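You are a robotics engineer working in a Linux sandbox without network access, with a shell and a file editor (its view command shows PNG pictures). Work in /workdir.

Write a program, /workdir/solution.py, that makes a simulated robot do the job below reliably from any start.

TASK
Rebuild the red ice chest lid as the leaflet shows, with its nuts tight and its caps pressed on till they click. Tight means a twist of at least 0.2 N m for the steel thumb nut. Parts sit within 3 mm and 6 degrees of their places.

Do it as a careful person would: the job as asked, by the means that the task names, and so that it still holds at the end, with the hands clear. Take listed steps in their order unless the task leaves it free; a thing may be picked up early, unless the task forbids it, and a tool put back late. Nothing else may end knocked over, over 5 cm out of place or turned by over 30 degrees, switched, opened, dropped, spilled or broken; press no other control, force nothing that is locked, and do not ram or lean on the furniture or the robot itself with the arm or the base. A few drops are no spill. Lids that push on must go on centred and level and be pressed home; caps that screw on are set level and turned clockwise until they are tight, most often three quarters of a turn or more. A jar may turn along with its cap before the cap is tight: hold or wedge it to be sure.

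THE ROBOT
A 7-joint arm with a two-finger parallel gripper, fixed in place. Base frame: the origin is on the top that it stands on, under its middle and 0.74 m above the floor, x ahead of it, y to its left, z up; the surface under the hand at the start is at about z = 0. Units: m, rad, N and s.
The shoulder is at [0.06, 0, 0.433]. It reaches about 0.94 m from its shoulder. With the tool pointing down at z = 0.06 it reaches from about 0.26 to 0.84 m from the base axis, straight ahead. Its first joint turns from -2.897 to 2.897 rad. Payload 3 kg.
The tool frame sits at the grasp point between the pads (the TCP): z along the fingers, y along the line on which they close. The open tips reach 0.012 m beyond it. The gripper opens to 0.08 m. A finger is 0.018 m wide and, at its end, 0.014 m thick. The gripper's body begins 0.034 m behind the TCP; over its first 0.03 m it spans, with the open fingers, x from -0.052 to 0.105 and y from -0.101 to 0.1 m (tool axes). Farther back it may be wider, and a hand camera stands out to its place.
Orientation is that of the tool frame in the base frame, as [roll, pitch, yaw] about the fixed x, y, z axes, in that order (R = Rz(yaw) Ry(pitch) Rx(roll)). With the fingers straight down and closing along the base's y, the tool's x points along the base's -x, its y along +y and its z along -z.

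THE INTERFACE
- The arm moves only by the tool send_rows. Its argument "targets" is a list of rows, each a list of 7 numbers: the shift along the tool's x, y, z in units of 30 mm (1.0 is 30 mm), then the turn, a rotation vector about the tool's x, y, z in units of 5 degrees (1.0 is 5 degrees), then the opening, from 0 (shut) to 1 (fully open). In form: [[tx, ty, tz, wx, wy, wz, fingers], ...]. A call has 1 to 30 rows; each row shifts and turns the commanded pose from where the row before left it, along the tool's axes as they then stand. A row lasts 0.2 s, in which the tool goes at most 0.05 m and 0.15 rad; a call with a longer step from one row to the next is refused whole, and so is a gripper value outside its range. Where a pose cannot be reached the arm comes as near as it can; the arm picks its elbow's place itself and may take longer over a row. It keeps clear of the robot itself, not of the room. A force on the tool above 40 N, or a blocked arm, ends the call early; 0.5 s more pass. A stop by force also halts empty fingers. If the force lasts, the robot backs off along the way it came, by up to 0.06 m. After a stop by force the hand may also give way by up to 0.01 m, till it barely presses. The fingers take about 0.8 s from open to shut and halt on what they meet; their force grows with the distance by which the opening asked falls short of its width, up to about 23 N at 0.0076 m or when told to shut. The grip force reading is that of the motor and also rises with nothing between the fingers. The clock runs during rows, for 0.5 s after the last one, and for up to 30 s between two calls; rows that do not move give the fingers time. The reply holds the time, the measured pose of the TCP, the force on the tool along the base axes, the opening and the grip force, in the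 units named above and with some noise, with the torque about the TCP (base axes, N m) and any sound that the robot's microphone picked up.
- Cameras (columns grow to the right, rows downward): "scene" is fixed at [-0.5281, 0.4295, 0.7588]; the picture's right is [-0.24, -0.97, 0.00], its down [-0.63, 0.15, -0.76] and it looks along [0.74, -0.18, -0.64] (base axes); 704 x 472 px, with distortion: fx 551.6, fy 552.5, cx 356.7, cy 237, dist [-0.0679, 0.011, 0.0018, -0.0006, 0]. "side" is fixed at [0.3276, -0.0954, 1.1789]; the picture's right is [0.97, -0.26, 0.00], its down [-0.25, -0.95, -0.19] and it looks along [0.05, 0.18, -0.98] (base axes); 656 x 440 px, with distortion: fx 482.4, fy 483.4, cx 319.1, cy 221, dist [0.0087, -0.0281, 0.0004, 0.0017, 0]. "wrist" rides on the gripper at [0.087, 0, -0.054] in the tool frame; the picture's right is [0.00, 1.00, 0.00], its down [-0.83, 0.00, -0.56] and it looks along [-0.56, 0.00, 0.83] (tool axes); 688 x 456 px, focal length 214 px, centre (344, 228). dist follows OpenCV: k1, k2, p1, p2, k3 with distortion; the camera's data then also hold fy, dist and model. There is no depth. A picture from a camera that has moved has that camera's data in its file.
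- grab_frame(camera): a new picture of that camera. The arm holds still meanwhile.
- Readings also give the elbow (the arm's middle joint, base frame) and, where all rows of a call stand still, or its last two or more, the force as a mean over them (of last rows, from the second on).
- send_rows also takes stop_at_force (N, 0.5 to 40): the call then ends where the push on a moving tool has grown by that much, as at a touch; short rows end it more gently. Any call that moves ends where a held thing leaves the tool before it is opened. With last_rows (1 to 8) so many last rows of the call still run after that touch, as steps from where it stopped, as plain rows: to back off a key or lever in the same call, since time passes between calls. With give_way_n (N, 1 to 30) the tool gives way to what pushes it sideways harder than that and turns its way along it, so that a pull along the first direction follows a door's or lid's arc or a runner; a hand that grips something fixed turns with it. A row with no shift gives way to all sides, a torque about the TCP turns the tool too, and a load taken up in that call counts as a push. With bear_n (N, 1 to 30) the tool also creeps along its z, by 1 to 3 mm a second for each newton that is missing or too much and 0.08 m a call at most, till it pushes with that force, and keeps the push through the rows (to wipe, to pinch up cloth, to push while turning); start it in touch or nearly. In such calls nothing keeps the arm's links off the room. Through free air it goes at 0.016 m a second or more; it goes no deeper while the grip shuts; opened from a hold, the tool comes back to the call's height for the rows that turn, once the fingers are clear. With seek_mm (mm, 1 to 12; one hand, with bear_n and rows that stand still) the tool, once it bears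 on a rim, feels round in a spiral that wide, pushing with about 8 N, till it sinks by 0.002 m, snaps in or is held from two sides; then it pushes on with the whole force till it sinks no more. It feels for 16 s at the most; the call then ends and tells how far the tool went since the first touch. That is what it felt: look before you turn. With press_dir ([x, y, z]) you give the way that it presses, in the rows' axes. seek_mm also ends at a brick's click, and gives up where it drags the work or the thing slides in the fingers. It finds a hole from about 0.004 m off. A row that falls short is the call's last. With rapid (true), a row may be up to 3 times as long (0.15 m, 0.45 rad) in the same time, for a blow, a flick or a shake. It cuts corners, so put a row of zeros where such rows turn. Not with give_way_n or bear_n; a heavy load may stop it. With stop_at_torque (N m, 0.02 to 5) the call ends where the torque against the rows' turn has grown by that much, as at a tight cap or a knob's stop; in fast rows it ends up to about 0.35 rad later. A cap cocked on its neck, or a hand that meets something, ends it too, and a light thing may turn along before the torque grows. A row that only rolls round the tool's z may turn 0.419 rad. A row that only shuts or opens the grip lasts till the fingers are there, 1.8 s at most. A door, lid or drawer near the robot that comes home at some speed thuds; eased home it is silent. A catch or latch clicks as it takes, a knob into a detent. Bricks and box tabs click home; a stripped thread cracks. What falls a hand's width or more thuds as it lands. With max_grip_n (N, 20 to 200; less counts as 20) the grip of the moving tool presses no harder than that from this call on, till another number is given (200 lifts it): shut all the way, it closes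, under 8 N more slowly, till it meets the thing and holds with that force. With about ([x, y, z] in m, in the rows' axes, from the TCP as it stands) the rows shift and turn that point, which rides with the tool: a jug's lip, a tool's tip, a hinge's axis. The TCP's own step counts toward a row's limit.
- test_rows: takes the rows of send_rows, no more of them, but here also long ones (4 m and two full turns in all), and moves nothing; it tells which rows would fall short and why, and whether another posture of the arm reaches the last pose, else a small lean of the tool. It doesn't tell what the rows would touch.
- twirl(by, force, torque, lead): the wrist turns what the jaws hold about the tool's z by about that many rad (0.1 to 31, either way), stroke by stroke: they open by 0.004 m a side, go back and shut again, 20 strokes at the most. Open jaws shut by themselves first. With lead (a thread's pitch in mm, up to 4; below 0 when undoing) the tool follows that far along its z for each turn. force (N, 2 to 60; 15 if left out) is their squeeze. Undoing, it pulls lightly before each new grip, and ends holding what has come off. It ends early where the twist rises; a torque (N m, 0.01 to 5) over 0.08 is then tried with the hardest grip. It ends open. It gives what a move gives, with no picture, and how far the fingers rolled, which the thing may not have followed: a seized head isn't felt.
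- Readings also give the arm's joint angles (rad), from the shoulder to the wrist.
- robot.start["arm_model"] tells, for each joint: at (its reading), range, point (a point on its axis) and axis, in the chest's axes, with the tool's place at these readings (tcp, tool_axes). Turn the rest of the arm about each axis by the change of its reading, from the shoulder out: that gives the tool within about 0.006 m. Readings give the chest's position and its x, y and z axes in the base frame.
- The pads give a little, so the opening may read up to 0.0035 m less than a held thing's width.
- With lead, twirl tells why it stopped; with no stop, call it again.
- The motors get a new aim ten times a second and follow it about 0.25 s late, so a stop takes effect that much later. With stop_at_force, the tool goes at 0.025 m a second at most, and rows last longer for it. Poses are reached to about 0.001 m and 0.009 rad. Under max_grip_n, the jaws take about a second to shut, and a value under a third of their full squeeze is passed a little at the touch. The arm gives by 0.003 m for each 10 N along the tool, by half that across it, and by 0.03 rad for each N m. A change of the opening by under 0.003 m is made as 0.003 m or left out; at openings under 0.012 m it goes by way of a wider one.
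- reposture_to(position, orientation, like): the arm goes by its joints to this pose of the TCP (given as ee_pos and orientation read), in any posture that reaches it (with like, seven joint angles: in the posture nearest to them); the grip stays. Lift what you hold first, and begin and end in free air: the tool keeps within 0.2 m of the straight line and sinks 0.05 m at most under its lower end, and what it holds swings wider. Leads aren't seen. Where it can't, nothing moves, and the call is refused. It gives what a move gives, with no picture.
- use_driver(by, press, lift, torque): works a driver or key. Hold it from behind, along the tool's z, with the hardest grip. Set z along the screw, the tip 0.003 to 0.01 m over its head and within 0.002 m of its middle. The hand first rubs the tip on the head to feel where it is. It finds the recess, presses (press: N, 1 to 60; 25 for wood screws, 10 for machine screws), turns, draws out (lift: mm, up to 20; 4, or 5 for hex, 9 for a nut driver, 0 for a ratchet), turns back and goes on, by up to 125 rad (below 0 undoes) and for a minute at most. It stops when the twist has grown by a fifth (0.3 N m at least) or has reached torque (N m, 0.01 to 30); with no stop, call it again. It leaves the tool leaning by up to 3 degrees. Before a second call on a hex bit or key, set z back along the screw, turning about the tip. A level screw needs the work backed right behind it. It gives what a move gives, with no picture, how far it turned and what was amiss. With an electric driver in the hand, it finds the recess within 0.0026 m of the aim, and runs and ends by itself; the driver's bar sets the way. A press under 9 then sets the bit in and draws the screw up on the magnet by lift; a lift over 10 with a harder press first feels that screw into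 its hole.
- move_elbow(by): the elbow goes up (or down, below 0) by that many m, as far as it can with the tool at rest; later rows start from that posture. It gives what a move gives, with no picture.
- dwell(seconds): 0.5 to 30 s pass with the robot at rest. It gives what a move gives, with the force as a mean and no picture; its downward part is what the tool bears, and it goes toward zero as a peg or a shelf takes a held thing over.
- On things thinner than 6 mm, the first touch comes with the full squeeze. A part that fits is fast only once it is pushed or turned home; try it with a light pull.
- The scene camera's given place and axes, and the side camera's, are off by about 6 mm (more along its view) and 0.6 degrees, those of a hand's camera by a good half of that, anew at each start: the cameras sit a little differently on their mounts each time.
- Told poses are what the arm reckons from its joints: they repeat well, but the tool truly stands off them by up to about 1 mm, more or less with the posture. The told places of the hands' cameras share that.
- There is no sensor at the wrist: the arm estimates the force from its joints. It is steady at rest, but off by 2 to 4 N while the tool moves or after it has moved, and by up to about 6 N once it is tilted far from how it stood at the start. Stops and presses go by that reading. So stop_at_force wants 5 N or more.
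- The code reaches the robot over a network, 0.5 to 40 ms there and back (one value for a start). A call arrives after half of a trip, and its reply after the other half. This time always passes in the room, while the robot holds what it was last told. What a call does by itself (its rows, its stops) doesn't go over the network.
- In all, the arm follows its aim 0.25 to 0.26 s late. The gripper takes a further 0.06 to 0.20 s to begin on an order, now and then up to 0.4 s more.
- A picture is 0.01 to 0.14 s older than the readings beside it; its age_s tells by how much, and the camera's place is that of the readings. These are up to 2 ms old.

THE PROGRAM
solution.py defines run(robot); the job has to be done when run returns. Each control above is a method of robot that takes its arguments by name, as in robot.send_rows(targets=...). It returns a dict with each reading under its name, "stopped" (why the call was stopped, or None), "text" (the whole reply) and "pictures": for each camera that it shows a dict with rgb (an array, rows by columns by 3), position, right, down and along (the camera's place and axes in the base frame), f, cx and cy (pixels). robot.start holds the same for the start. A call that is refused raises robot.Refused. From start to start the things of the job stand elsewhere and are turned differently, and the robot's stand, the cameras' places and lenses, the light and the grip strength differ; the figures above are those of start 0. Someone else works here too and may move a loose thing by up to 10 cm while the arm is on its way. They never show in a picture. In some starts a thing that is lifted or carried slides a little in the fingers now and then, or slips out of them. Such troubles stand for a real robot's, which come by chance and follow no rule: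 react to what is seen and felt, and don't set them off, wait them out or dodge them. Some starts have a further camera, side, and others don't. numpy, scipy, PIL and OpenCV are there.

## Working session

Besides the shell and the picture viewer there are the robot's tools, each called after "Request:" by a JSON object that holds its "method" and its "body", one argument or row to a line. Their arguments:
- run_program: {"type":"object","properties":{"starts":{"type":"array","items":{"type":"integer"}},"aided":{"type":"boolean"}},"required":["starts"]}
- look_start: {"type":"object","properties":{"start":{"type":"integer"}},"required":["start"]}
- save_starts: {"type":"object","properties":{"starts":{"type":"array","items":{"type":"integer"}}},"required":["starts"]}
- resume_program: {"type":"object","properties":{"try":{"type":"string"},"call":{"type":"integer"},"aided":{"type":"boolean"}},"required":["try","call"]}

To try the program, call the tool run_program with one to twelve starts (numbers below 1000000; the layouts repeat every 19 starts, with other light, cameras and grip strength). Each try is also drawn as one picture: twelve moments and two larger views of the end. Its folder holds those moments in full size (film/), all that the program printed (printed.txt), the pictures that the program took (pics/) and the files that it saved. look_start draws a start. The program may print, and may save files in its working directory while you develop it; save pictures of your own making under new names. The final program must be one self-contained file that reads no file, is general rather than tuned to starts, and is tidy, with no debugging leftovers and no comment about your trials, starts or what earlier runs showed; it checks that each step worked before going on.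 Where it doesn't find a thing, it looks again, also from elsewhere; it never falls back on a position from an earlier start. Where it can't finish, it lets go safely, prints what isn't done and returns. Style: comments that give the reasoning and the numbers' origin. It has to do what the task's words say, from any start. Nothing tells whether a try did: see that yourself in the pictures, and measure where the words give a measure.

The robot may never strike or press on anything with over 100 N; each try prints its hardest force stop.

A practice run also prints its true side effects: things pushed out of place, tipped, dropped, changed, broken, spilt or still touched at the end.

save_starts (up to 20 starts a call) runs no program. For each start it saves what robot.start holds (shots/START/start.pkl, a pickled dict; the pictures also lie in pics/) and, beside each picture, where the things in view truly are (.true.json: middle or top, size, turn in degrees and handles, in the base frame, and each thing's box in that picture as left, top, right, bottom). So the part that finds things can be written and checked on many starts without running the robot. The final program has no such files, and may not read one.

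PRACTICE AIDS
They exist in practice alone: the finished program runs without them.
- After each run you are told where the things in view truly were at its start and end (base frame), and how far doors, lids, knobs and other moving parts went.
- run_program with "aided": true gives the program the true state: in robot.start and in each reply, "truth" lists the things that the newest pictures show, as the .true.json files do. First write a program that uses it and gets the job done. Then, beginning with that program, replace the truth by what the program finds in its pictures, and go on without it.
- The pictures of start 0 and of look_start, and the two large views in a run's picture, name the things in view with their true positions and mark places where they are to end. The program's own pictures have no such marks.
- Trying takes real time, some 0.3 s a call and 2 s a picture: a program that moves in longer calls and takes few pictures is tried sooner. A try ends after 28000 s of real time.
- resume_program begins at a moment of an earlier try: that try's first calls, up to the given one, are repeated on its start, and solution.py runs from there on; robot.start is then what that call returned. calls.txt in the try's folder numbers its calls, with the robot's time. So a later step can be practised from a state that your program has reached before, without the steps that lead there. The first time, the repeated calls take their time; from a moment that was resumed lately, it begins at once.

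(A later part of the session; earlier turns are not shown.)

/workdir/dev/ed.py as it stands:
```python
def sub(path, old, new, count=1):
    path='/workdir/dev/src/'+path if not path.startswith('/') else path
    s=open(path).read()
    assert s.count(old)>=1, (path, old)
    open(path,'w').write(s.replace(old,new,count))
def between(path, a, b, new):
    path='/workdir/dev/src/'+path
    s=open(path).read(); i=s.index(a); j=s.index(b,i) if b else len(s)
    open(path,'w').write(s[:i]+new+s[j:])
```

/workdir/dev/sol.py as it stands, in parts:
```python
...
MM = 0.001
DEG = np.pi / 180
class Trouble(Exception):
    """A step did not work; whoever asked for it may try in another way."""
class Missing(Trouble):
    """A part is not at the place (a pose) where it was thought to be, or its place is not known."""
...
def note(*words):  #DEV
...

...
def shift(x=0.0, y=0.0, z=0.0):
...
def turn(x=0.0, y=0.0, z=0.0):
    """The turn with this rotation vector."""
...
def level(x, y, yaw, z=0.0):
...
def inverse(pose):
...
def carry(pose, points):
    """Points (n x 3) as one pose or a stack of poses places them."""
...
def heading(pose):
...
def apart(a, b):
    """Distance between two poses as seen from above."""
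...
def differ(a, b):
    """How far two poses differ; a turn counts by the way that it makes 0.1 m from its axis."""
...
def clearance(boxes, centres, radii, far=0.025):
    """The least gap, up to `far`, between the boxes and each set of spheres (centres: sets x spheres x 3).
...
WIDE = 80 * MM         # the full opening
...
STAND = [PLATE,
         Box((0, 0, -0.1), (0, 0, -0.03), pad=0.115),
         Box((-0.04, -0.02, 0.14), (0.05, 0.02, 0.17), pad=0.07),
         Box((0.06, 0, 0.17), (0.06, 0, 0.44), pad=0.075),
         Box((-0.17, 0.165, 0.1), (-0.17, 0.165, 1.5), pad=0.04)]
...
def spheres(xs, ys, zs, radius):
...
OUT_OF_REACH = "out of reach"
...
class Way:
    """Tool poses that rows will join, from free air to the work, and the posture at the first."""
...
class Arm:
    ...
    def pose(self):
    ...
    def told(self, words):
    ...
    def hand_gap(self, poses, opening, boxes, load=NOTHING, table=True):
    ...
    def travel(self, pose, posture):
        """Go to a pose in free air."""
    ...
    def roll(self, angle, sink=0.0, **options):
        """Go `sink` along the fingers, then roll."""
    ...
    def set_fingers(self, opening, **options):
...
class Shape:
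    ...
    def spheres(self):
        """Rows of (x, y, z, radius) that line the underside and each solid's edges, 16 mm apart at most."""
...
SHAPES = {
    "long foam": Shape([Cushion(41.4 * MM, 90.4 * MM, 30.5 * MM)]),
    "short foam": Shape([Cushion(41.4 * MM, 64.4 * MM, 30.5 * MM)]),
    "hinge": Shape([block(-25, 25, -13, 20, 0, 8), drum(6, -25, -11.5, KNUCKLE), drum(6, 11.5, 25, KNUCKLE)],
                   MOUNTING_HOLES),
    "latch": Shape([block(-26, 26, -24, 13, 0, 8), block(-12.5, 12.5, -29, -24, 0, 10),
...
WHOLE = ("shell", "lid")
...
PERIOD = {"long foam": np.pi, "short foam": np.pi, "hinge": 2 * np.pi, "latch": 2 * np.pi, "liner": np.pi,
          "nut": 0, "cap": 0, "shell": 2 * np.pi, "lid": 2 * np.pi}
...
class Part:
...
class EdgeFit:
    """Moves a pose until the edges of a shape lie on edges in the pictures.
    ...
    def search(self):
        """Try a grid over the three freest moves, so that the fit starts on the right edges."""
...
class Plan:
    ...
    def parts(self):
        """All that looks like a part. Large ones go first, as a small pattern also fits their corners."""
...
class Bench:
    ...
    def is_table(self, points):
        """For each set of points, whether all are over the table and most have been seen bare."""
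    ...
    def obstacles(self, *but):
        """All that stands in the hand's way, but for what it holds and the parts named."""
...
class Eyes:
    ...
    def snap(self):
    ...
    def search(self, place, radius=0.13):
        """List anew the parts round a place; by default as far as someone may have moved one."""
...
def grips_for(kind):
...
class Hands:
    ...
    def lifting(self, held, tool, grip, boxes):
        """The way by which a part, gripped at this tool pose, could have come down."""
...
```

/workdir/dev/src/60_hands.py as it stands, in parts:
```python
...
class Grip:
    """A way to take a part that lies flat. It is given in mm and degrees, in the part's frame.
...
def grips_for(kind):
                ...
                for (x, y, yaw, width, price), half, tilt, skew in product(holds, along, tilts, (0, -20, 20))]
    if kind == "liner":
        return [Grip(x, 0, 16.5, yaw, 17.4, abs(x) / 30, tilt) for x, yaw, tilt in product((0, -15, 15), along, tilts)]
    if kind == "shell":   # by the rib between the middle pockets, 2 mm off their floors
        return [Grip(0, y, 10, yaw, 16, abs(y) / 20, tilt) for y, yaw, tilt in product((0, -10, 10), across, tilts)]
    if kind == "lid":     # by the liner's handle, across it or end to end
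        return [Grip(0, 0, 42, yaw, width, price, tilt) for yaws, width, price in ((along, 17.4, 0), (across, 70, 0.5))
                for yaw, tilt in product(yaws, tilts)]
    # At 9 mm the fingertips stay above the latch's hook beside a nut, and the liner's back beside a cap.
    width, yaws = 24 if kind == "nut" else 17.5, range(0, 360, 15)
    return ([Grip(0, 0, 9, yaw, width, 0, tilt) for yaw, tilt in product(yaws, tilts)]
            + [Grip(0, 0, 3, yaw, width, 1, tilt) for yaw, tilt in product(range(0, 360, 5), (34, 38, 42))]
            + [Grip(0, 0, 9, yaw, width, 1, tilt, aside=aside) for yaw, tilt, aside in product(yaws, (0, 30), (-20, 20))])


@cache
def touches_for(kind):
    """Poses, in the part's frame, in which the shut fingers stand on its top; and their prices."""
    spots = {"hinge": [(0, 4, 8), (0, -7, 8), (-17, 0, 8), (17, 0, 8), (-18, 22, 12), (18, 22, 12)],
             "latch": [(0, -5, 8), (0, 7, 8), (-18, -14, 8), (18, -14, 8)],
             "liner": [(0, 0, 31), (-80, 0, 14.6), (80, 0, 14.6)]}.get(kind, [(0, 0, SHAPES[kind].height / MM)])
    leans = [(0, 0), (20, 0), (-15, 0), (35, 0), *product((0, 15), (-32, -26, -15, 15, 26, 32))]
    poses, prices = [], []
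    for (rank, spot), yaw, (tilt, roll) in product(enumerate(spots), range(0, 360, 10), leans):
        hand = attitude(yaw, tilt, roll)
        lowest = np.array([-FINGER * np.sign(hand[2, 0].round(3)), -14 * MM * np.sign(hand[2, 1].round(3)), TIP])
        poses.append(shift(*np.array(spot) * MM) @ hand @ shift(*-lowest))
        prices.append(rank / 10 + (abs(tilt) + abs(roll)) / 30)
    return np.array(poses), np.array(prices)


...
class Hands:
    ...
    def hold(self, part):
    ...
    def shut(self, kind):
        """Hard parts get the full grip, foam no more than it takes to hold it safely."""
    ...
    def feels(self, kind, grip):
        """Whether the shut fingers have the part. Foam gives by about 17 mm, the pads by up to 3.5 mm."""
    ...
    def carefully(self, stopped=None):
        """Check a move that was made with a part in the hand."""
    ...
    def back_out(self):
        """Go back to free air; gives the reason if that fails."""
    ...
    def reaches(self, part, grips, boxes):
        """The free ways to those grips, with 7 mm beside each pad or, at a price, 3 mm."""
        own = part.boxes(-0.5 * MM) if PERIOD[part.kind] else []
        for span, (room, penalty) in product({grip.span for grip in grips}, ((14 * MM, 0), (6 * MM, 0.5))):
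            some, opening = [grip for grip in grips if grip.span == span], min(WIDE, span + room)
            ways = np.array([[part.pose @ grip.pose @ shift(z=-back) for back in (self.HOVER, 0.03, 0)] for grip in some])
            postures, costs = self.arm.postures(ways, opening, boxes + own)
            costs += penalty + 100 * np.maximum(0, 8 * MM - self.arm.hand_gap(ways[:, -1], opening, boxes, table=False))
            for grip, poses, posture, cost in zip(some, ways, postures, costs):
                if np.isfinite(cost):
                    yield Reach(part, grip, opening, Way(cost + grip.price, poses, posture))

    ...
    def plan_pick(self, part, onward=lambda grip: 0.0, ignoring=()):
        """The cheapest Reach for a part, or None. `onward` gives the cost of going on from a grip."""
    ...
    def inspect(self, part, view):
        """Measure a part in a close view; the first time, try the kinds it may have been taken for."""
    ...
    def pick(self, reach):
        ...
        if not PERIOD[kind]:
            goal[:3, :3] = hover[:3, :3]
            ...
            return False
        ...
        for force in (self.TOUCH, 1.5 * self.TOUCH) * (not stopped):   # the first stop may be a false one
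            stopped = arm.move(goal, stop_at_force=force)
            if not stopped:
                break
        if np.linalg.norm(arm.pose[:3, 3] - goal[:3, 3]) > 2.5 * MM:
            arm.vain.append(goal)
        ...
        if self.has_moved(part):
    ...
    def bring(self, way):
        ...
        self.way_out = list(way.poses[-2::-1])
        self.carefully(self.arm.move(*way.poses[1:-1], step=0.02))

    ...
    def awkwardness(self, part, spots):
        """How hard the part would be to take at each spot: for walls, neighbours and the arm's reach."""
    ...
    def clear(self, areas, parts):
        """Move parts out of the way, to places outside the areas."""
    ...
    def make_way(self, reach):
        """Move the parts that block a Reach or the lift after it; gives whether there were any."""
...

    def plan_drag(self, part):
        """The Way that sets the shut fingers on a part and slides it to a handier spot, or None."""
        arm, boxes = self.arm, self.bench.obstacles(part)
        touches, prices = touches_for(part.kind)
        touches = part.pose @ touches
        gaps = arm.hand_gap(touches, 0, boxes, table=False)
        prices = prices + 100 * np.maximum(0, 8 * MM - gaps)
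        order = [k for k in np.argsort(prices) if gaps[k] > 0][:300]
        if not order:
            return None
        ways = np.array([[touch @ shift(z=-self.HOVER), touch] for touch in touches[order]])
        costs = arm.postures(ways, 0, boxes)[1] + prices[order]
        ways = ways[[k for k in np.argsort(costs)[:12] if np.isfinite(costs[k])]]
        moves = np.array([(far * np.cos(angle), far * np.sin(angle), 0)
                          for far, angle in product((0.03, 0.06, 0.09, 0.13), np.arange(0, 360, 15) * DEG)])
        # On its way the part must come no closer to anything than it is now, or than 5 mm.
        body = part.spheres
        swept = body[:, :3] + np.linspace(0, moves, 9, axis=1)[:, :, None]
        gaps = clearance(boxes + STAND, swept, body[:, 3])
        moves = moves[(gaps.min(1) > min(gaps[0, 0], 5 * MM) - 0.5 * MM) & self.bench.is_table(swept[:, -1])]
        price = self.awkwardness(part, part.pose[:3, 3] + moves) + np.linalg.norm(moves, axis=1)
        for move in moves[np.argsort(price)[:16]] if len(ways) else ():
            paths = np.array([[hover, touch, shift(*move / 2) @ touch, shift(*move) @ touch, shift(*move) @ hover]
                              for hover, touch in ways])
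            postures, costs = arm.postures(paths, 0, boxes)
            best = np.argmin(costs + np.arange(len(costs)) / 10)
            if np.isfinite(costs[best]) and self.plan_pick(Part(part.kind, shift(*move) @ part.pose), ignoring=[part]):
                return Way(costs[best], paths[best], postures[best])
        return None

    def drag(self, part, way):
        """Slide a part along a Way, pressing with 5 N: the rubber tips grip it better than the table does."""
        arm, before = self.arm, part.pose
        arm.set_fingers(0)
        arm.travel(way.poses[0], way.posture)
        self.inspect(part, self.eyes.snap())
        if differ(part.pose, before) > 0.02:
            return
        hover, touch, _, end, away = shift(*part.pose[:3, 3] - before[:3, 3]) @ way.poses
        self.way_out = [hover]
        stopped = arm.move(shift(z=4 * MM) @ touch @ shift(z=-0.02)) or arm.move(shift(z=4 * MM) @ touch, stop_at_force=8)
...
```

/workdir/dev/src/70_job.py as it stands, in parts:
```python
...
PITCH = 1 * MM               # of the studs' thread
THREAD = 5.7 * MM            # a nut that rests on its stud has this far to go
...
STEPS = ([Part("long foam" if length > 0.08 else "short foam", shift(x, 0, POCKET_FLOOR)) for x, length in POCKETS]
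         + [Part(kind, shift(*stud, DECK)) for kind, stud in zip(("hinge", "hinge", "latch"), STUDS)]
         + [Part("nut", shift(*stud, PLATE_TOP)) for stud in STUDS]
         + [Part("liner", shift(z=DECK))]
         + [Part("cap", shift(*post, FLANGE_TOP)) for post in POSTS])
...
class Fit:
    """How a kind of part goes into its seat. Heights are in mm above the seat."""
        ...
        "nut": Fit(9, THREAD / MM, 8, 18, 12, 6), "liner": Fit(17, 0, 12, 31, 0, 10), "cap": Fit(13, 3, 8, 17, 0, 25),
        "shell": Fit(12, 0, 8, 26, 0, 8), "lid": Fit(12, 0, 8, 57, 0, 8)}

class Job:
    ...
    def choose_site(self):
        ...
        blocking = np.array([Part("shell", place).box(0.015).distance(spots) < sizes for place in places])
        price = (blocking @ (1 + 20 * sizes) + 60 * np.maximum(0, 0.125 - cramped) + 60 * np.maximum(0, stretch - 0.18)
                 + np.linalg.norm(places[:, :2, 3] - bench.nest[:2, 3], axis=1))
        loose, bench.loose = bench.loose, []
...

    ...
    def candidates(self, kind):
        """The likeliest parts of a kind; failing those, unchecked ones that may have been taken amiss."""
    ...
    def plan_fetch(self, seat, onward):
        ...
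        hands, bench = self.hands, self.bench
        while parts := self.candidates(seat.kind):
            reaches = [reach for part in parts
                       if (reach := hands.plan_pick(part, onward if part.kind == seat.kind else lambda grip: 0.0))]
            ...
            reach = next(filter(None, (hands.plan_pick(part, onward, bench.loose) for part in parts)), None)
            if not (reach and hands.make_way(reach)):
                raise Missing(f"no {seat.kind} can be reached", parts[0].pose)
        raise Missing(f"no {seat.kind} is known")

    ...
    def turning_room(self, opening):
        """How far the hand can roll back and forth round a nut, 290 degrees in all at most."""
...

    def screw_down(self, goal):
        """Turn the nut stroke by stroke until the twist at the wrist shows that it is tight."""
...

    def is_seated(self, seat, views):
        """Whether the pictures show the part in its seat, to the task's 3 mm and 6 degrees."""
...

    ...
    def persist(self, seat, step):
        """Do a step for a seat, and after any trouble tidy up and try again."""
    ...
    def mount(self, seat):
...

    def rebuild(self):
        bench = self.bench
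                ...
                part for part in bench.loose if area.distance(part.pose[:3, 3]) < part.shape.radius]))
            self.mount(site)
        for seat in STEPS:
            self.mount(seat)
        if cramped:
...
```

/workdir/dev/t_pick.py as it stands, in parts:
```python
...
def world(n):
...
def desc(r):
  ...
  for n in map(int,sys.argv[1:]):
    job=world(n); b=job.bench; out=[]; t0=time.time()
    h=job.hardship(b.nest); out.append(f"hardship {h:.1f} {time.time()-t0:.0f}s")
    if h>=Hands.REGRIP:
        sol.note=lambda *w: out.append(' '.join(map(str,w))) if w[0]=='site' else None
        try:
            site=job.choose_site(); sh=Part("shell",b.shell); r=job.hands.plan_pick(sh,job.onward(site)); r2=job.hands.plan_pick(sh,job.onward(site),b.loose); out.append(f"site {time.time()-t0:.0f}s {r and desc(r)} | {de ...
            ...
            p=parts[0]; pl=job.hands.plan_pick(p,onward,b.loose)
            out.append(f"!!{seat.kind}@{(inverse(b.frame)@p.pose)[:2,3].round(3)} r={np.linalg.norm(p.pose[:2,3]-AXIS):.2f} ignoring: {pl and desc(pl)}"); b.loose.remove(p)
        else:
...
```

View /tmp/m.png

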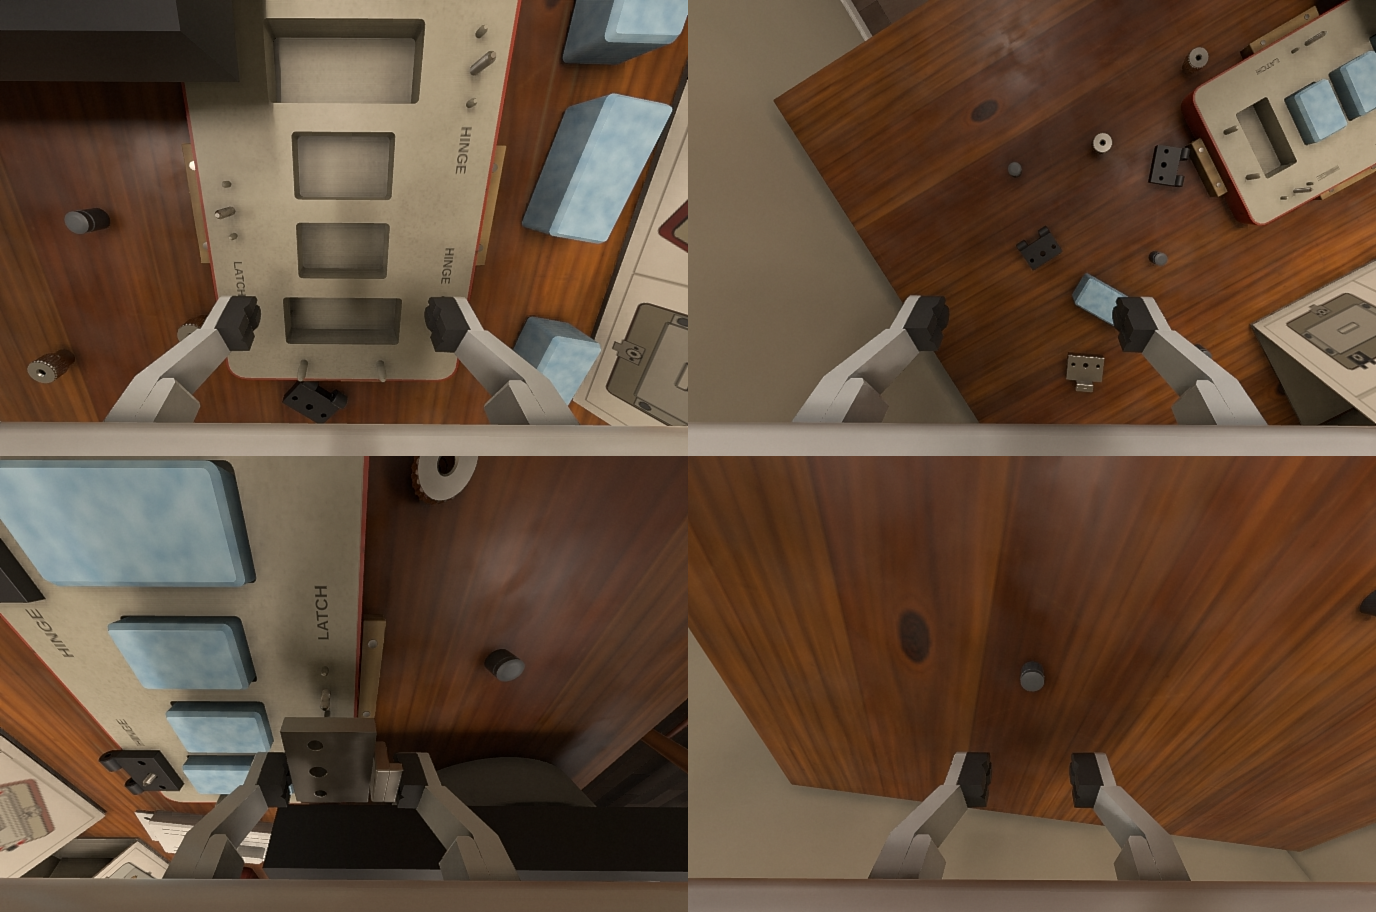

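```bash
cd /workdir/dev; python3 - <<'P'
from ed import *
sub('60_hands.py','''    # At 9 mm the fingertips stay above the latch's hook beside a nut, and the liner's back beside a cap.
    width, yaws = 24 if kind == "nut" else 17.5, range(0, 360, 15)
    return ([Grip(0, 0, 9, yaw, width, 0, tilt) for yaw, tilt in product(yaws, tilts)]
            + [Grip(0, 0, 3, yaw, width, 1, tilt) for yaw, tilt in product(range(0, 360, 5), (34, 38, 42))]
            + [Grip(0, 0, 9, yaw, width, 1, tilt, aside=aside) for yaw, tilt, aside in product(yaws, (0, 30), (-20, 20))])
''','''    # At 9 mm the fingertips stay above the latch's hook beside a nut, and the liner's back beside a cap.
    # Under the stand's plate the hand has to lean far back, and only the fingers' ends get there.
    width, yaws = 24 if kind == "nut" else 17.5, range(0, 360, 15)
    return ([Grip(0, 0, 9, yaw, width, 0, tilt) for yaw, tilt in product(yaws, tilts)]
            + [Grip(0, 0, 9, yaw, width, 1, tilt, aside=aside) for yaw, tilt, aside in product(yaws, (0, 30), (-20, 20))]
            + [Grip(-short * np.cos(yaw * DEG), -short * np.sin(yaw * DEG), 6.5, yaw, width, short / 10, tilt)
               for yaw, tilt, short in product(range(0, 360, 5), (43, 49, 55), (4, 7))])
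''')
sub('60_hands.py','''    spots = {"hinge": [(0, 4, 8), (0, -7, 8), (-17, 0, 8), (17, 0, 8), (-18, 22, 12), (18, 22, 12)],
             "latch": [(0, -5, 8), (0, 7, 8), (-18, -14, 8), (18, -14, 8)],
             "liner": [(0, 0, 31), (-80, 0, 14.6), (80, 0, 14.6)]}.get(kind, [(0, 0, SHAPES[kind].height / MM)])''',
'''    spots = {"hinge": [(0, 4, 8), (0, -7, 8), (-17, 0, 8), (17, 0, 8), (-18, 22, 12), (18, 22, 12)],
             "latch": [(0, -5, 8), (0, 7, 8), (-18, -14, 8), (18, -14, 8)],
             "liner": [(0, 0, 31), (-80, 0, 14.6), (80, 0, 14.6)]}.get(kind, [(0, 0, 30.5)])''')
sub('60_hands.py','''            costs += penalty + 100 * np.maximum(0, 8 * MM - self.arm.hand_gap(ways[:, -1], opening, boxes, table=False))
''','''            # The robot itself stays about 9 mm off its stand.
            for gap, others in ((8 * MM, boxes), (12 * MM, [])):
                costs += 100 * np.maximum(0, gap - self.arm.hand_gap(ways[:, -1], opening, others, table=False))
            costs += penalty
''')
sub('60_hands.py','''        if np.linalg.norm(arm.pose[:3, 3] - goal[:3, 3]) > 2.5 * MM:''','''        if np.linalg.norm(arm.pose[:3, 3] - goal[:3, 3]) > (5 * MM if arm.told(OUT_OF_REACH) else 2.5 * MM):''')
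sub('60_hands.py','''            stopped = arm.move(goal, stop_at_force=force)
            if not stopped:''','''            if arm.move(goal, stop_at_force=force) in (None, OUT_OF_REACH):''')
sub('60_hands.py','''        self.carefully(self.arm.move(*way.poses[1:-1], step=0.02))''','''        self.carefully(self.arm.move(*way.poses[1:-1], step=0.02, stop_at_force=15))''')
between('60_hands.py','    def plan_drag(',None,'''    def plan_drag(self, part):
        """The Way that sets the shut fingers on a part and slides it toward a handier spot, or None."""
        arm, boxes = self.arm, self.bench.obstacles(part)
        touches, prices = touches_for(part.kind)
        touches = part.pose @ touches
        gaps = arm.hand_gap(touches, 0, boxes, table=False)
        prices = prices + 100 * np.maximum(0, 8 * MM - gaps)
        order = [k for k in np.argsort(prices) if gaps[k] > 0][:300]
        if not order:
            return None
        ways = np.array([[touch @ shift(z=-self.HOVER), touch] for touch in touches[order]])
        costs = arm.postures(ways, 0, boxes)[1] + prices[order]
        ways = ways[[k for k in np.argsort(costs)[:12] if np.isfinite(costs[k])]]
        moves = np.array([(far * np.cos(angle), far * np.sin(angle), 0)
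                          for far, angle in product((0.03, 0.06, 0.09), np.arange(0, 360, 15) * DEG)])
        # On its way the part must come no closer to anything than it is now, or than 5 mm.
        body = part.spheres
        swept = body[:, :3] + np.linspace(0, moves, 9, axis=1)[:, :, None]
        gaps = clearance(boxes + STAND, swept, body[:, 3])
        moves = moves[(gaps.min(1) > min(gaps[0, 0], 5 * MM) - 0.5 * MM) & self.bench.is_table(swept[:, -1])]
        price = self.awkwardness(part, part.pose[:3, 3] + moves) + np.linalg.norm(moves, axis=1)
        fallback = None
        for move in moves[np.argsort(price)[:16]] if len(ways) else ():
            paths = np.array([[hover, touch, shift(*move / 2) @ touch, shift(*move) @ touch, shift(*move) @ hover]
                              for hover, touch in ways])
            postures, costs = arm.postures(paths, 0, boxes)
            best = np.argmin(costs + np.arange(len(costs)) / 10)
            if np.isfinite(costs[best]):
                way = Way(costs[best], paths[best], postures[best])
                if self.plan_pick(Part(part.kind, shift(*move) @ part.pose), ignoring=[part]):
                    return way
                fallback = fallback or way
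        return fallback

    def drag(self, part):
        """Slide a flat part that cannot be gripped where it lies; gives whether there was a way to.

        The fingertips press 2 mm into it, with about 5 N. It follows them only part of the way.
        """
        arm, before = self.arm, part.pose
        way = self.plan_drag(part) if PERIOD[part.kind] and part.kind not in WHOLE else None
        if way is None:
            return False
        arm.set_fingers(0)
        arm.travel(way.poses[0], way.posture)
        self.inspect(part, self.eyes.snap())
        if differ(part.pose, before) > 0.02:
            return True
        hover, touch, middle, end, _ = shift(*part.pose[:3, 3] - before[:3, 3]) @ way.poses
        self.way_out, above = [hover], shift(z=4 * MM) @ touch
        if arm.move(above @ shift(z=-0.02)) or arm.move(above, stop_at_force=8):
            arm.vain.append(touch)
            raise Missing(f"the fingers did not get down to the {part.kind}", part.pose)
        arm.move(shift(z=-2 * MM) @ touch, step=0.002)
        arm.move(shift(z=-2 * MM) @ end, step=0.005, stop_at_force=15)
        self.way_out = [shift(z=6 * MM) @ arm.aim, arm.aim @ shift(z=-self.HOVER)]
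        self.back_out()
        arm.set_fingers(WIDE)
        self.eyes.search(part.pose[:3, 3] + (middle - touch)[:3, 3], 0.08)
        return True
''')
sub('70_job.py','''        while parts := self.candidates(seat.kind):
            reaches''','''        for _ in range(12):
            if not (parts := self.candidates(seat.kind)):
                break
            reaches''')
sub('70_job.py','''            if not (reach and hands.make_way(reach)):
                raise Missing(f"no {seat.kind} can be reached", parts[0].pose)
        raise Missing(f"no {seat.kind} is known")''','''            if not ((reach and hands.make_way(reach)) or any(map(hands.drag, parts))):
                raise Missing(f"no {seat.kind} can be reached", parts[0].pose)
        raise Missing(f"no {seat.kind} was found")''')
sub('70_job.py','''Fit(12, 0, 8, 26, 0, 8), "lid": Fit(12, 0, 8, 57, 0, 8)}''','''Fit(12, 0, 14, 26, 0, 8), "lid": Fit(12, 0, 14, 57, 0, 8)}''')
sub('70_job.py','''        price = (blocking @ (1 + 20 * sizes) + 60 * np.maximum(0, 0.125 - cramped) + 60 * np.maximum(0, stretch - 0.18)
''','''        brink = carry(inverse(bench.frame), work)[..., 1].min(1) - bench.bounds[1]
        price = (blocking @ (1 + 20 * sizes) + 60 * np.maximum(0, 0.125 - cramped) + 60 * np.maximum(0, stretch - 0.18)
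                 + 20 * np.maximum(0, 0.1 - brink)
''')
between('70_job.py','    def screw_down(','    def is_seated(','''    def shell_turned(self, stud):
        """Whether a new picture shows the shell turned clockwise about a stud."""
        bench, view, pivot = self.bench, self.eyes.snap(), shift(*stud)
        for angle in np.arange(0, -22, -7) * DEG:
            fit = EdgeFit([view], bench.shell_edges, pivot @ turn(z=angle) @ inverse(pivot) @ bench.shell,
                          (2 * MM, 2 * MM, 0.5 * MM, 0, 0, 4 * DEG), bright=True, pivot=pivot)
            if fit.support > 0.7 and fit.count > 15:
                note("turned", round(fit.support, 2), fit.count, heading(inverse(bench.shell) @ fit.pose) / DEG)
                if heading(inverse(bench.shell) @ fit.pose) > -2.5 * DEG:
                    return False
                bench.shell = shift(z=-fit.pose[2, 3]) @ fit.pose
                return True
        note("turned?", round(fit.support, 2), fit.count)
        return False

    def screw_down(self, goal):
        """Turn the nut stroke by stroke until it is tight.

        It seats after 5.7 to 7 turns, as the thread takes up to a turn to catch. From then on the
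        fingers slip on it, at 0.3 to 0.5 N m, or a shell that stands free turns along, at about as
        much. Such a shell is therefore watched after every 10 degrees of the last turns.
        """
        arm, hands, bench = self.arm, self.hands, self.bench
        opening, start = hands.grip.width + 8 * MM, arm.aim
        back, forth = self.turning_room(opening)
        note("room", back / DEG, forth / DEG)
        if forth - back < 25 * DEG:
            arm.vain.append(goal)
            raise Trouble("the hand has no room to turn the nut")
        hands.hold(None)
        free, nearly = apart(bench.shell, bench.nest) > 0.02, THREAD / PITCH - 0.3
        angle, turns, twists, tight = 0.0, 0.0, 0, False

        def roll_to(target, sink=0.0, **options):
            nonlocal angle
            stopped = arm.roll(target - angle, sink, **options)
            if stopped:   # rows turn one way only, so the angle lies between the two ends
                low = min(angle, target) - 0.3
                target = low + (heading(inverse(start) @ arm.aim) - low) % (2 * np.pi)
            angle = target
            return stopped

        for _ in range(150):
            arm.set_fingers(opening)
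            roll_to(back, arm.aim[2, 3] - goal[2, 3] + min(turns * PITCH, THREAD - 1 * MM))
            hands.shut("nut")
            if not hands.feels("nut", hands.grip):
                raise Missing("the nut came off its stud", arm.pose)
            stopped = None
            while angle < forth - 1 * DEG and not (stopped or tight):
                before, step = angle, max(10 * DEG, (nearly - turns) * 2 * np.pi) if free else np.inf
                stopped = roll_to(min(forth, angle + step), stop_at_torque=0.3)
                turns += (angle - before) / (2 * np.pi)
                tight = free and (stopped or turns > nearly) and self.shell_turned(goal[:3, 3])
            # The joints' friction can pass for a twist in one stroke, and a weak grip may never show one.
            twists = twists + 1 if stopped else 0
            note("turns", round(turns, 2), twists)
            if tight or (turns > nearly + 1.6 and twists > 1) or turns > nearly + 3:
                break
        else:
            raise Trouble("the nut would not turn")
        arm.set_fingers(opening)
        roll_to(0.0)

''')
sub('70_job.py','''    def rebuild(self):''','''    def endangered(self):
        """The small parts that the hand could hardly get at once the lid has grown."""
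        bench = self.bench
        near = [part for part in bench.loose if not PERIOD[part.kind] and apart(part.pose, bench.shell) < 0.25]
        bench.mounted = STEPS
        reaches = [self.hands.plan_pick(part, ignoring=bench.loose) for part in near]
        bench.mounted = []
        return [part for part, reach in zip(near, reaches) if reach is None or reach.way.cost > 3]

    def rebuild(self):''')
sub('70_job.py','''            self.mount(site)
        for seat in STEPS:''','''            self.mount(site)
        self.persist(STEPS[0], lambda: self.hands.clear([], self.endangered()))
        for seat in STEPS:''')
sub('80_run.py','','')
P
bash build.sh; python3 - <<'P'
import re
s=open('/workdir/dev/t_pick.py').read()
s=s.replace('''    for seat in STEPS:
        t0''','''    t0=time.time()
    for p in job.endangered():
        r=job.hands.plan_pick(p); out.append(f"endangered {p.kind} {p.pose[:2,3].round(3)} {r and desc(r)} standgap {r and job.arm.hand_gap(r.way.poses[-1:],r.opening,[],table=False)[0]*1e3} {time.time()-t0:.0f}s")
    for seat in STEPS:
        t0''')
s=s.replace('''ignoring: {pl and desc(pl)}")''','''ignoring: {pl and desc(pl)} drag: {PERIOD[p.kind] and (w:=job.hands.plan_drag(p)) and (inverse(b.frame)[:3,:3]@(w.poses[3]-w.poses[1])[:3,3]).round(3)} {time.time()-t0:.0f}s")''')
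open('/workdir/dev/t_pick.py','w').write(s)
P
(python3 t_pick.py 1 2 3 4 5 6 7 8 9 > /tmp/a.txt 2>&1 &  python3 t_pick.py 0 10 11 12 13 14 15 16 17 18 > /tmp/b.txt 2>&1; wait); cat /tmp/a.txt /tmp/b.txt
```

```text
1
     hardship 0.5 4s
     !!long foam@[-0.05  0.2 ] r=0.59 ignoring: None drag: [-0.05 -0.03  0.  ] 2s
     nut r=0.20 cost=5.7 price=3.2 lean=0 span=64/24 q3=-0.2 q5=2.3 q6=0.1 4s
     nut r=0.13 cost=10.9 price=2.1 lean=43 span=24/24 q3=-0.1 q5=-0.2 q6=0.6 1s
2
     hardship 0.8 4s
     !!hinge@[0.29 0.36] r=0.84 ignoring: None drag: [ 0.02 -0.09  0.  ] 2s
3
     hardship 8.0 1s
     site [ 0.42 -0.05] -90.00000000000001 5.314693155768341 3
     site 10s None | shell r=0.26 cost=10.2 price=1.9 lean=15 span=16/16 q3=0.1 q5=0.0 q6=0.2 lift [[0.04, 0.079, 0.074], [0.04, 0.079, 0.046], [0.0, 0.01, 0.046], [0.0, 0.01, 0.024]]
     lid r=0.42 cost=2.9 price=1.9 lean=15 span=70/70 q3=0.1 q5=0.1 q6=0.6
     endangered cap [0.35 0.16] None standgap None 3s
     !!hinge@[ 0.33 -0.02] r=0.37 ignoring: None drag: [-0.05 -0.03  0.  ] 3s
     !!hinge@[ 0.45 -0.06] r=0.45 ignoring: None drag: None 1s
     liner r=0.40 cost=5.4 price=2.6 lean=43 span=17/17 q3=0.8 q5=-0.2 q6=0.9 0s
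     !!cap@[ 0.34 -0.1 ] r=0.34 ignoring: None drag: 0 1s
4
     hardship 0.5 3s
     nut r=0.15 cost=10.8 price=2.1 lean=43 span=24/24 q3=-0.0 q5=-0.0 q6=0.7 1s
5
     hardship 8.0 1s
     site [0.42 0.16] 89.99999999999999 2.986269526422715 2
     site [0.42 0.16] -90.00000000000001 2.986269526422715 2
     site [0.42 0.19] -90.00000000000001 3.4175200124079366 2
     site [0.42 0.19] 89.99999999999999 3.4175200124079366 2
     site [0.45 0.16] 89.99999999999999 3.5724564936580463 1
     site [0.45 0.16] -90.00000000000001 3.5724564936580534 1
     site [ 0.42 -0.14] -90.00000000000001 3.6556109203847305 2
     site [0.42 0.19] 135.0 3.9661005681307553 1
     site [0.42 0.22] 135.0 3.978993112097153 1
     site [0.42 0.19] -45.000000000000014 4.008526975001944 1
     site [0.42 0.22] -45.000000000000014 4.021419518968347 1
     site [ 0.42 -0.14] 89.99999999999999 4.136020232758861 2
     site [0.45 0.19] -90.00000000000001 4.500910536465734 1
     site [0.45 0.19] 89.99999999999999 4.500910536465734 1
     site [ 0.42 -0.17] 89.99999999999999 4.565307616570417 2
     site [0.39 0.19] -90.00000000000001 4.566744883204258 3
     site [ 0.42 -0.17] -90.00000000000001 4.572129266157894 2
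     site [0.42 0.01] 89.99999999999999 4.755909381987944 3
     site [0.42 0.01] -90.00000000000001 4.755909381987951 3
     site [ 0.42 -0.02] 89.99999999999999 4.756623010865826 3
     there is no place where the arm can work on the shell
     !!long foam@[0.08 0.19] r=0.41 ignoring: None drag: [ 0.01 -0.03  0.  ] 2s
     latch r=0.41 cost=8.1 price=0.0 lean=0 span=52/52 q3=-0.0 q5=-0.0 q6=0.0 2s
     nut r=0.12 cost=10.8 price=2.1 lean=43 span=24/24 q3=-0.1 q5=-0.1 q6=0.6 1s
     liner r=0.32 cost=8.5 price=0.0 lean=0 span=17/17 q3=-0.0 q5=0.0 q6=-0.1 1s
6
     hardship 8.0 4s
     site [ 0.45 -0.11] -90.00000000000001 5.097167534084389 1
     site 11s shell r=0.22 cost=1.3 price=0.0 lean=0 span=16/16 q3=0.1 q5=-2.3 q6=0.1 | shell r=0.22 cost=1.3 price=0.0 lean=0 span=16/16 q3=0.1 q5=-2.3 q6=0.1 lift [[0.0, 0.0, 0.072], [0.0, 0.0, 0.022]]
     lid r=0.37 cost=1.1 price=0.0 lean=0 span=17/17 q3=0.0 q5=0.0 q6=0.1
     endangered nut [ 0.14 -0.28] None standgap None 2s
     nut r=0.18 cost=10.2 price=2.1 lean=43 span=24/24 q3=-0.0 q5=-0.0 q6=0.8 2s
     !!nut@[ 0.37 -0.12] r=0.29 ignoring: None drag: 0 1s
7
     hardship 8.0 2s
     site [ 0.39 -0.17] -90.00000000000001 3.4916053498083004 2
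     site 10s shell r=0.20 cost=1.2 price=0.0 lean=0 span=16/16 q3=0.1 q5=-2.4 q6=0.1 | shell r=0.20 cost=1.2 price=0.0 lean=0 span=16/16 q3=0.1 q5=-2.4 q6=0.1 lift [[0.0, 0.0, 0.072], [0.0, 0.0, 0.022]]
     lid r=0.40 cost=1.2 price=0.0 lean=0 span=17/17 q3=-0.0 q5=0.0 q6=0.1
     endangered nut [ 0.19 -0.42] None standgap None 2s
     endangered nut [ 0.19 -0.34] None standgap None 3s
     !!nut@[ 0.41 -0.07] r=0.44 ignoring: None drag: 0 1s
     !!nut@[ 0.33 -0.07] r=0.36 ignoring: None drag: 0 1s
     cap r=0.16 cost=3.3 price=2.1 lean=43 span=18/18 q3=-0.1 q5=-0.1 q6=0.7 1s
8
     hardship 0.9 4s
     long foam r=0.48 cost=3.3 price=2.3 lean=0 span=73/41 q3=-0.0 q5=0.0 q6=0.2 1s
9
     hardship 2.5 3s
     endangered nut [0.16 0.09] nut r=0.13 cost=3.4 price=2.1 lean=43 span=24/24 q3=0.2 q5=0.2 q6=0.6 standgap 7.270654584511788 3s
     !!long foam@[0.09 0.18] r=0.50 ignoring: None drag: [ 0.   -0.03  0.  ] 2s
     !!long foam@[-0.04  0.17] r=0.44 ignoring: None drag: [-0.09 -0.02  0.  ] 2s
     latch r=0.71 cost=3.2 price=1.5 lean=0 span=48/48 q3=0.4 q5=-0.5 q6=0.8 1s
     !!nut@[-0.05 -0.17] r=0.13 ignoring: None drag: 0 1s
0
     hardship 2.5 4s
     long foam r=0.45 cost=4.7 price=3.5 lean=20 span=73/41 q3=0.5 q5=0.3 q6=0.3 1s
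     long foam r=0.53 cost=5.2 price=3.8 lean=20 span=73/41 q3=0.3 q5=0.2 q6=0.6 0s
10
     hardship 0.8 4s
     !!long foam@[0.29 0.29] r=0.77 ignoring: None drag: [ 0.02 -0.02  0.  ] 1s
11
     hardship 0.8 4s
     !!long foam@[-0.04  0.18] r=0.49 ignoring: None drag: [-0.05 -0.03  0.  ] 2s
12
     hardship 2.5 5s
     endangered cap [0.18 0.12] cap r=0.17 cost=4.2 price=2.6 lean=49 span=18/18 q3=0.4 q5=0.3 q6=0.7 standgap 12.162401682287413 2s
     !!cap@[-0.03 -0.14] r=0.17 ignoring: None drag: 0 2s
13
     hardship 0.8 4s
     long foam r=0.49 cost=3.1 price=2.0 lean=0 span=73/41 q3=-0.0 q5=0.0 q6=0.2 1s
     long foam r=0.58 cost=3.1 price=2.0 lean=0 span=73/41 q3=0.0 q5=0.0 q6=0.4 1s
     !!hinge@[0.3  0.32] r=0.82 ignoring: None drag: [ 0.03 -0.05  0.  ] 3s
     latch r=0.82 cost=3.3 price=1.8 lean=30 span=52/52 q3=-0.4 q5=-0.2 q6=0.5 1s
14
     hardship 0.8 5s
15
     hardship 0.8 4s
     !!long foam@[0.09 0.15] r=0.55 ignoring: None drag: [-0.03 -0.01  0.  ] 3s
     !!short foam@[0.33 0.29] r=0.82 ignoring: None drag: [-0.02 -0.06  0.  ] 3s
     !!long foam@[-0.05  0.18] r=0.48 ignoring: None drag: [-0.05 -0.03  0.  ] 2s
16
     hardship 2.4 4s
     long foam r=0.48 cost=3.1 price=2.3 lean=0 span=73/41 q3=0.0 q5=0.0 q6=0.2 1s
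     latch r=0.70 cost=4.5 price=3.2 lean=30 span=48/48 q3=-0.0 q5=1.4 q6=0.4 1s
17
     hardship 0.8 4s
     long foam r=0.53 cost=3.3 price=2.3 lean=0 span=73/41 q3=-0.0 q5=-0.0 q6=0.3 0s
     nut r=0.81 cost=9.6 price=1.4 lean=15 span=24/24 q3=0.0 q5=0.0 q6=0.5 5s
     nut r=0.73 cost=10.4 price=1.4 lean=15 span=24/24 q3=0.2 q5=0.1 q6=0.7 2s
18
     hardship 0.9 4s
     cap r=0.71 cost=3.0 price=2.1 lean=43 span=18/18 q3=0.6 q5=0.4 q6=0.6 1s
```

```bash
cd /workdir/dev; cat > t_5.py <<'P'
from t_pick import *
for n,site in ((5,(0.42,0.16,90)),(3,(0.42,-0.05,-90))):
    job=world(n); b=job.bench; H=job.hands; arm=job.arm; b.loose=[]
    S=b.frame@level(site[0],site[1],site[2]*DEG)
    for kind in ('shell','lid'):
        part=Part(kind,b.nest); boxes=b.obstacles(part)
        print(n,kind)
        for g in grips_for(kind):
            T=part.pose@g.pose; op=min(WIDE,g.width+6*MM)
            gap=arm.hand_gap(T[None],op,boxes)[0]
            if gap>-0.004:
                c=arm.postures(T[None,None],op,boxes)[1][0]
                w=H.lifting(Part(kind,g.held),T,g,boxes) if np.isfinite(c) else None
                print('   ',g.middle.round(3),'yaw',round(np.degrees(np.arctan2(g.axis[1],g.axis[0]))-90),'lean',round(np.degrees(np.arcsin(g.pose[2,0]))),'w',g.width,'gap %.1f'%(gap*1e3),'cost %.1f'%c,w and (round(w.cost,1),((w.poses[1]-T)[:3,3]*1e3).round().tolist()))
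        print('  load gap at rest',clearance(STAND,part.spheres[None,:,:3],part.spheres[:,3],far=0.1))
P
python3 t_5.py
```

```text
5 shell
    [0.   0.   0.03] yaw -90 lean 30 w 0.016 gap 0.3 cost 0.1 (np.float64(0.9), [113.0, 65.0, 22.0])
    [0.   0.   0.03] yaw -90 lean 43 w 0.016 gap 11.2 cost 0.1 (np.float64(0.6), [113.0, 65.0, 22.0])
    [ 0.   -0.01  0.03] yaw -90 lean 43 w 0.016 gap 3.1 cost 0.1 (np.float64(0.9), [113.0, 65.0, 22.0])
    [0.   0.01 0.02] yaw 90 lean -15 w 0.016 gap 1.0 cost 0.4 (np.float64(1.4), [113.0, 65.0, 14.0])
    [0.   0.01 0.03] yaw -90 lean 30 w 0.016 gap 2.7 cost 0.1 (np.float64(0.6), [113.0, 65.0, 22.0])
    [0.   0.01 0.03] yaw -90 lean 43 w 0.016 gap 11.2 cost 0.1 (np.float64(1.0), [173.0, -100.0, 22.0])
  load gap at rest [0.03]
5 lid
    [0.   0.   0.06] yaw -90 lean 30 w 0.07 gap 0.6 cost 0.1 None
    [0.   0.   0.06] yaw -90 lean 43 w 0.07 gap 3.6 cost 0.1 None
  load gap at rest [0.02]
3 shell
    [0.   0.   0.02] yaw 90 lean -15 w 0.016 gap 4.9 cost 0.4 (np.float64(0.6), [40.0, 69.0, 22.0])
    [0.   0.   0.03] yaw -90 lean 30 w 0.016 gap -0.3 cost inf None
    [0.   0.   0.03] yaw -90 lean 43 w 0.016 gap 11.2 cost 0.2 (np.float64(0.5), [40.0, 69.0, 22.0])
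    [ 0.   -0.01  0.03] yaw -90 lean 30 w 0.016 gap -0.3 cost inf None
    [ 0.   -0.01  0.03] yaw -90 lean 43 w 0.016 gap 11.2 cost 0.2 (np.float64(0.5), [40.0, 69.0, 22.0])
    [0.   0.01 0.02] yaw 90 lean 0 w 0.016 gap 1.0 cost 0.6 (np.float64(1.2), [0.0, 80.0, 22.0])
    [0.   0.01 0.02] yaw 90 lean -15 w 0.016 gap 10.7 cost 0.4 (np.float64(0.6), [40.0, 69.0, 22.0])
    [0.   0.01 0.03] yaw -90 lean 30 w 0.016 gap 2.1 cost 0.2 (np.float64(0.5), [40.0, 69.0, 22.0])
    [0.   0.01 0.03] yaw -90 lean 43 w 0.016 gap 11.2 cost 0.2 (np.float64(0.5), [40.0, 69.0, 22.0])
  load gap at rest [0.03]
3 lid
    [0.   0.   0.06] yaw 90 lean -15 w 0.07 gap 9.2 cost 0.4 (np.float64(1.0), [0.0, 80.0, 14.0])
    [0.   0.   0.06] yaw -90 lean 15 w 0.07 gap 14.7 cost 0.2 (np.float64(0.8), [0.0, 80.0, 14.0])
    [0.   0.   0.06] yaw -90 lean 30 w 0.07 gap 25.0 cost 0.2 (np.float64(0.7), [0.0, 80.0, 14.0])
    [0.   0.   0.06] yaw -90 lean 43 w 0.07 gap 25.0 cost 0.2 (np.float64(0.7), [0.0, 80.0, 14.0])
  load gap at rest [0.02]
```

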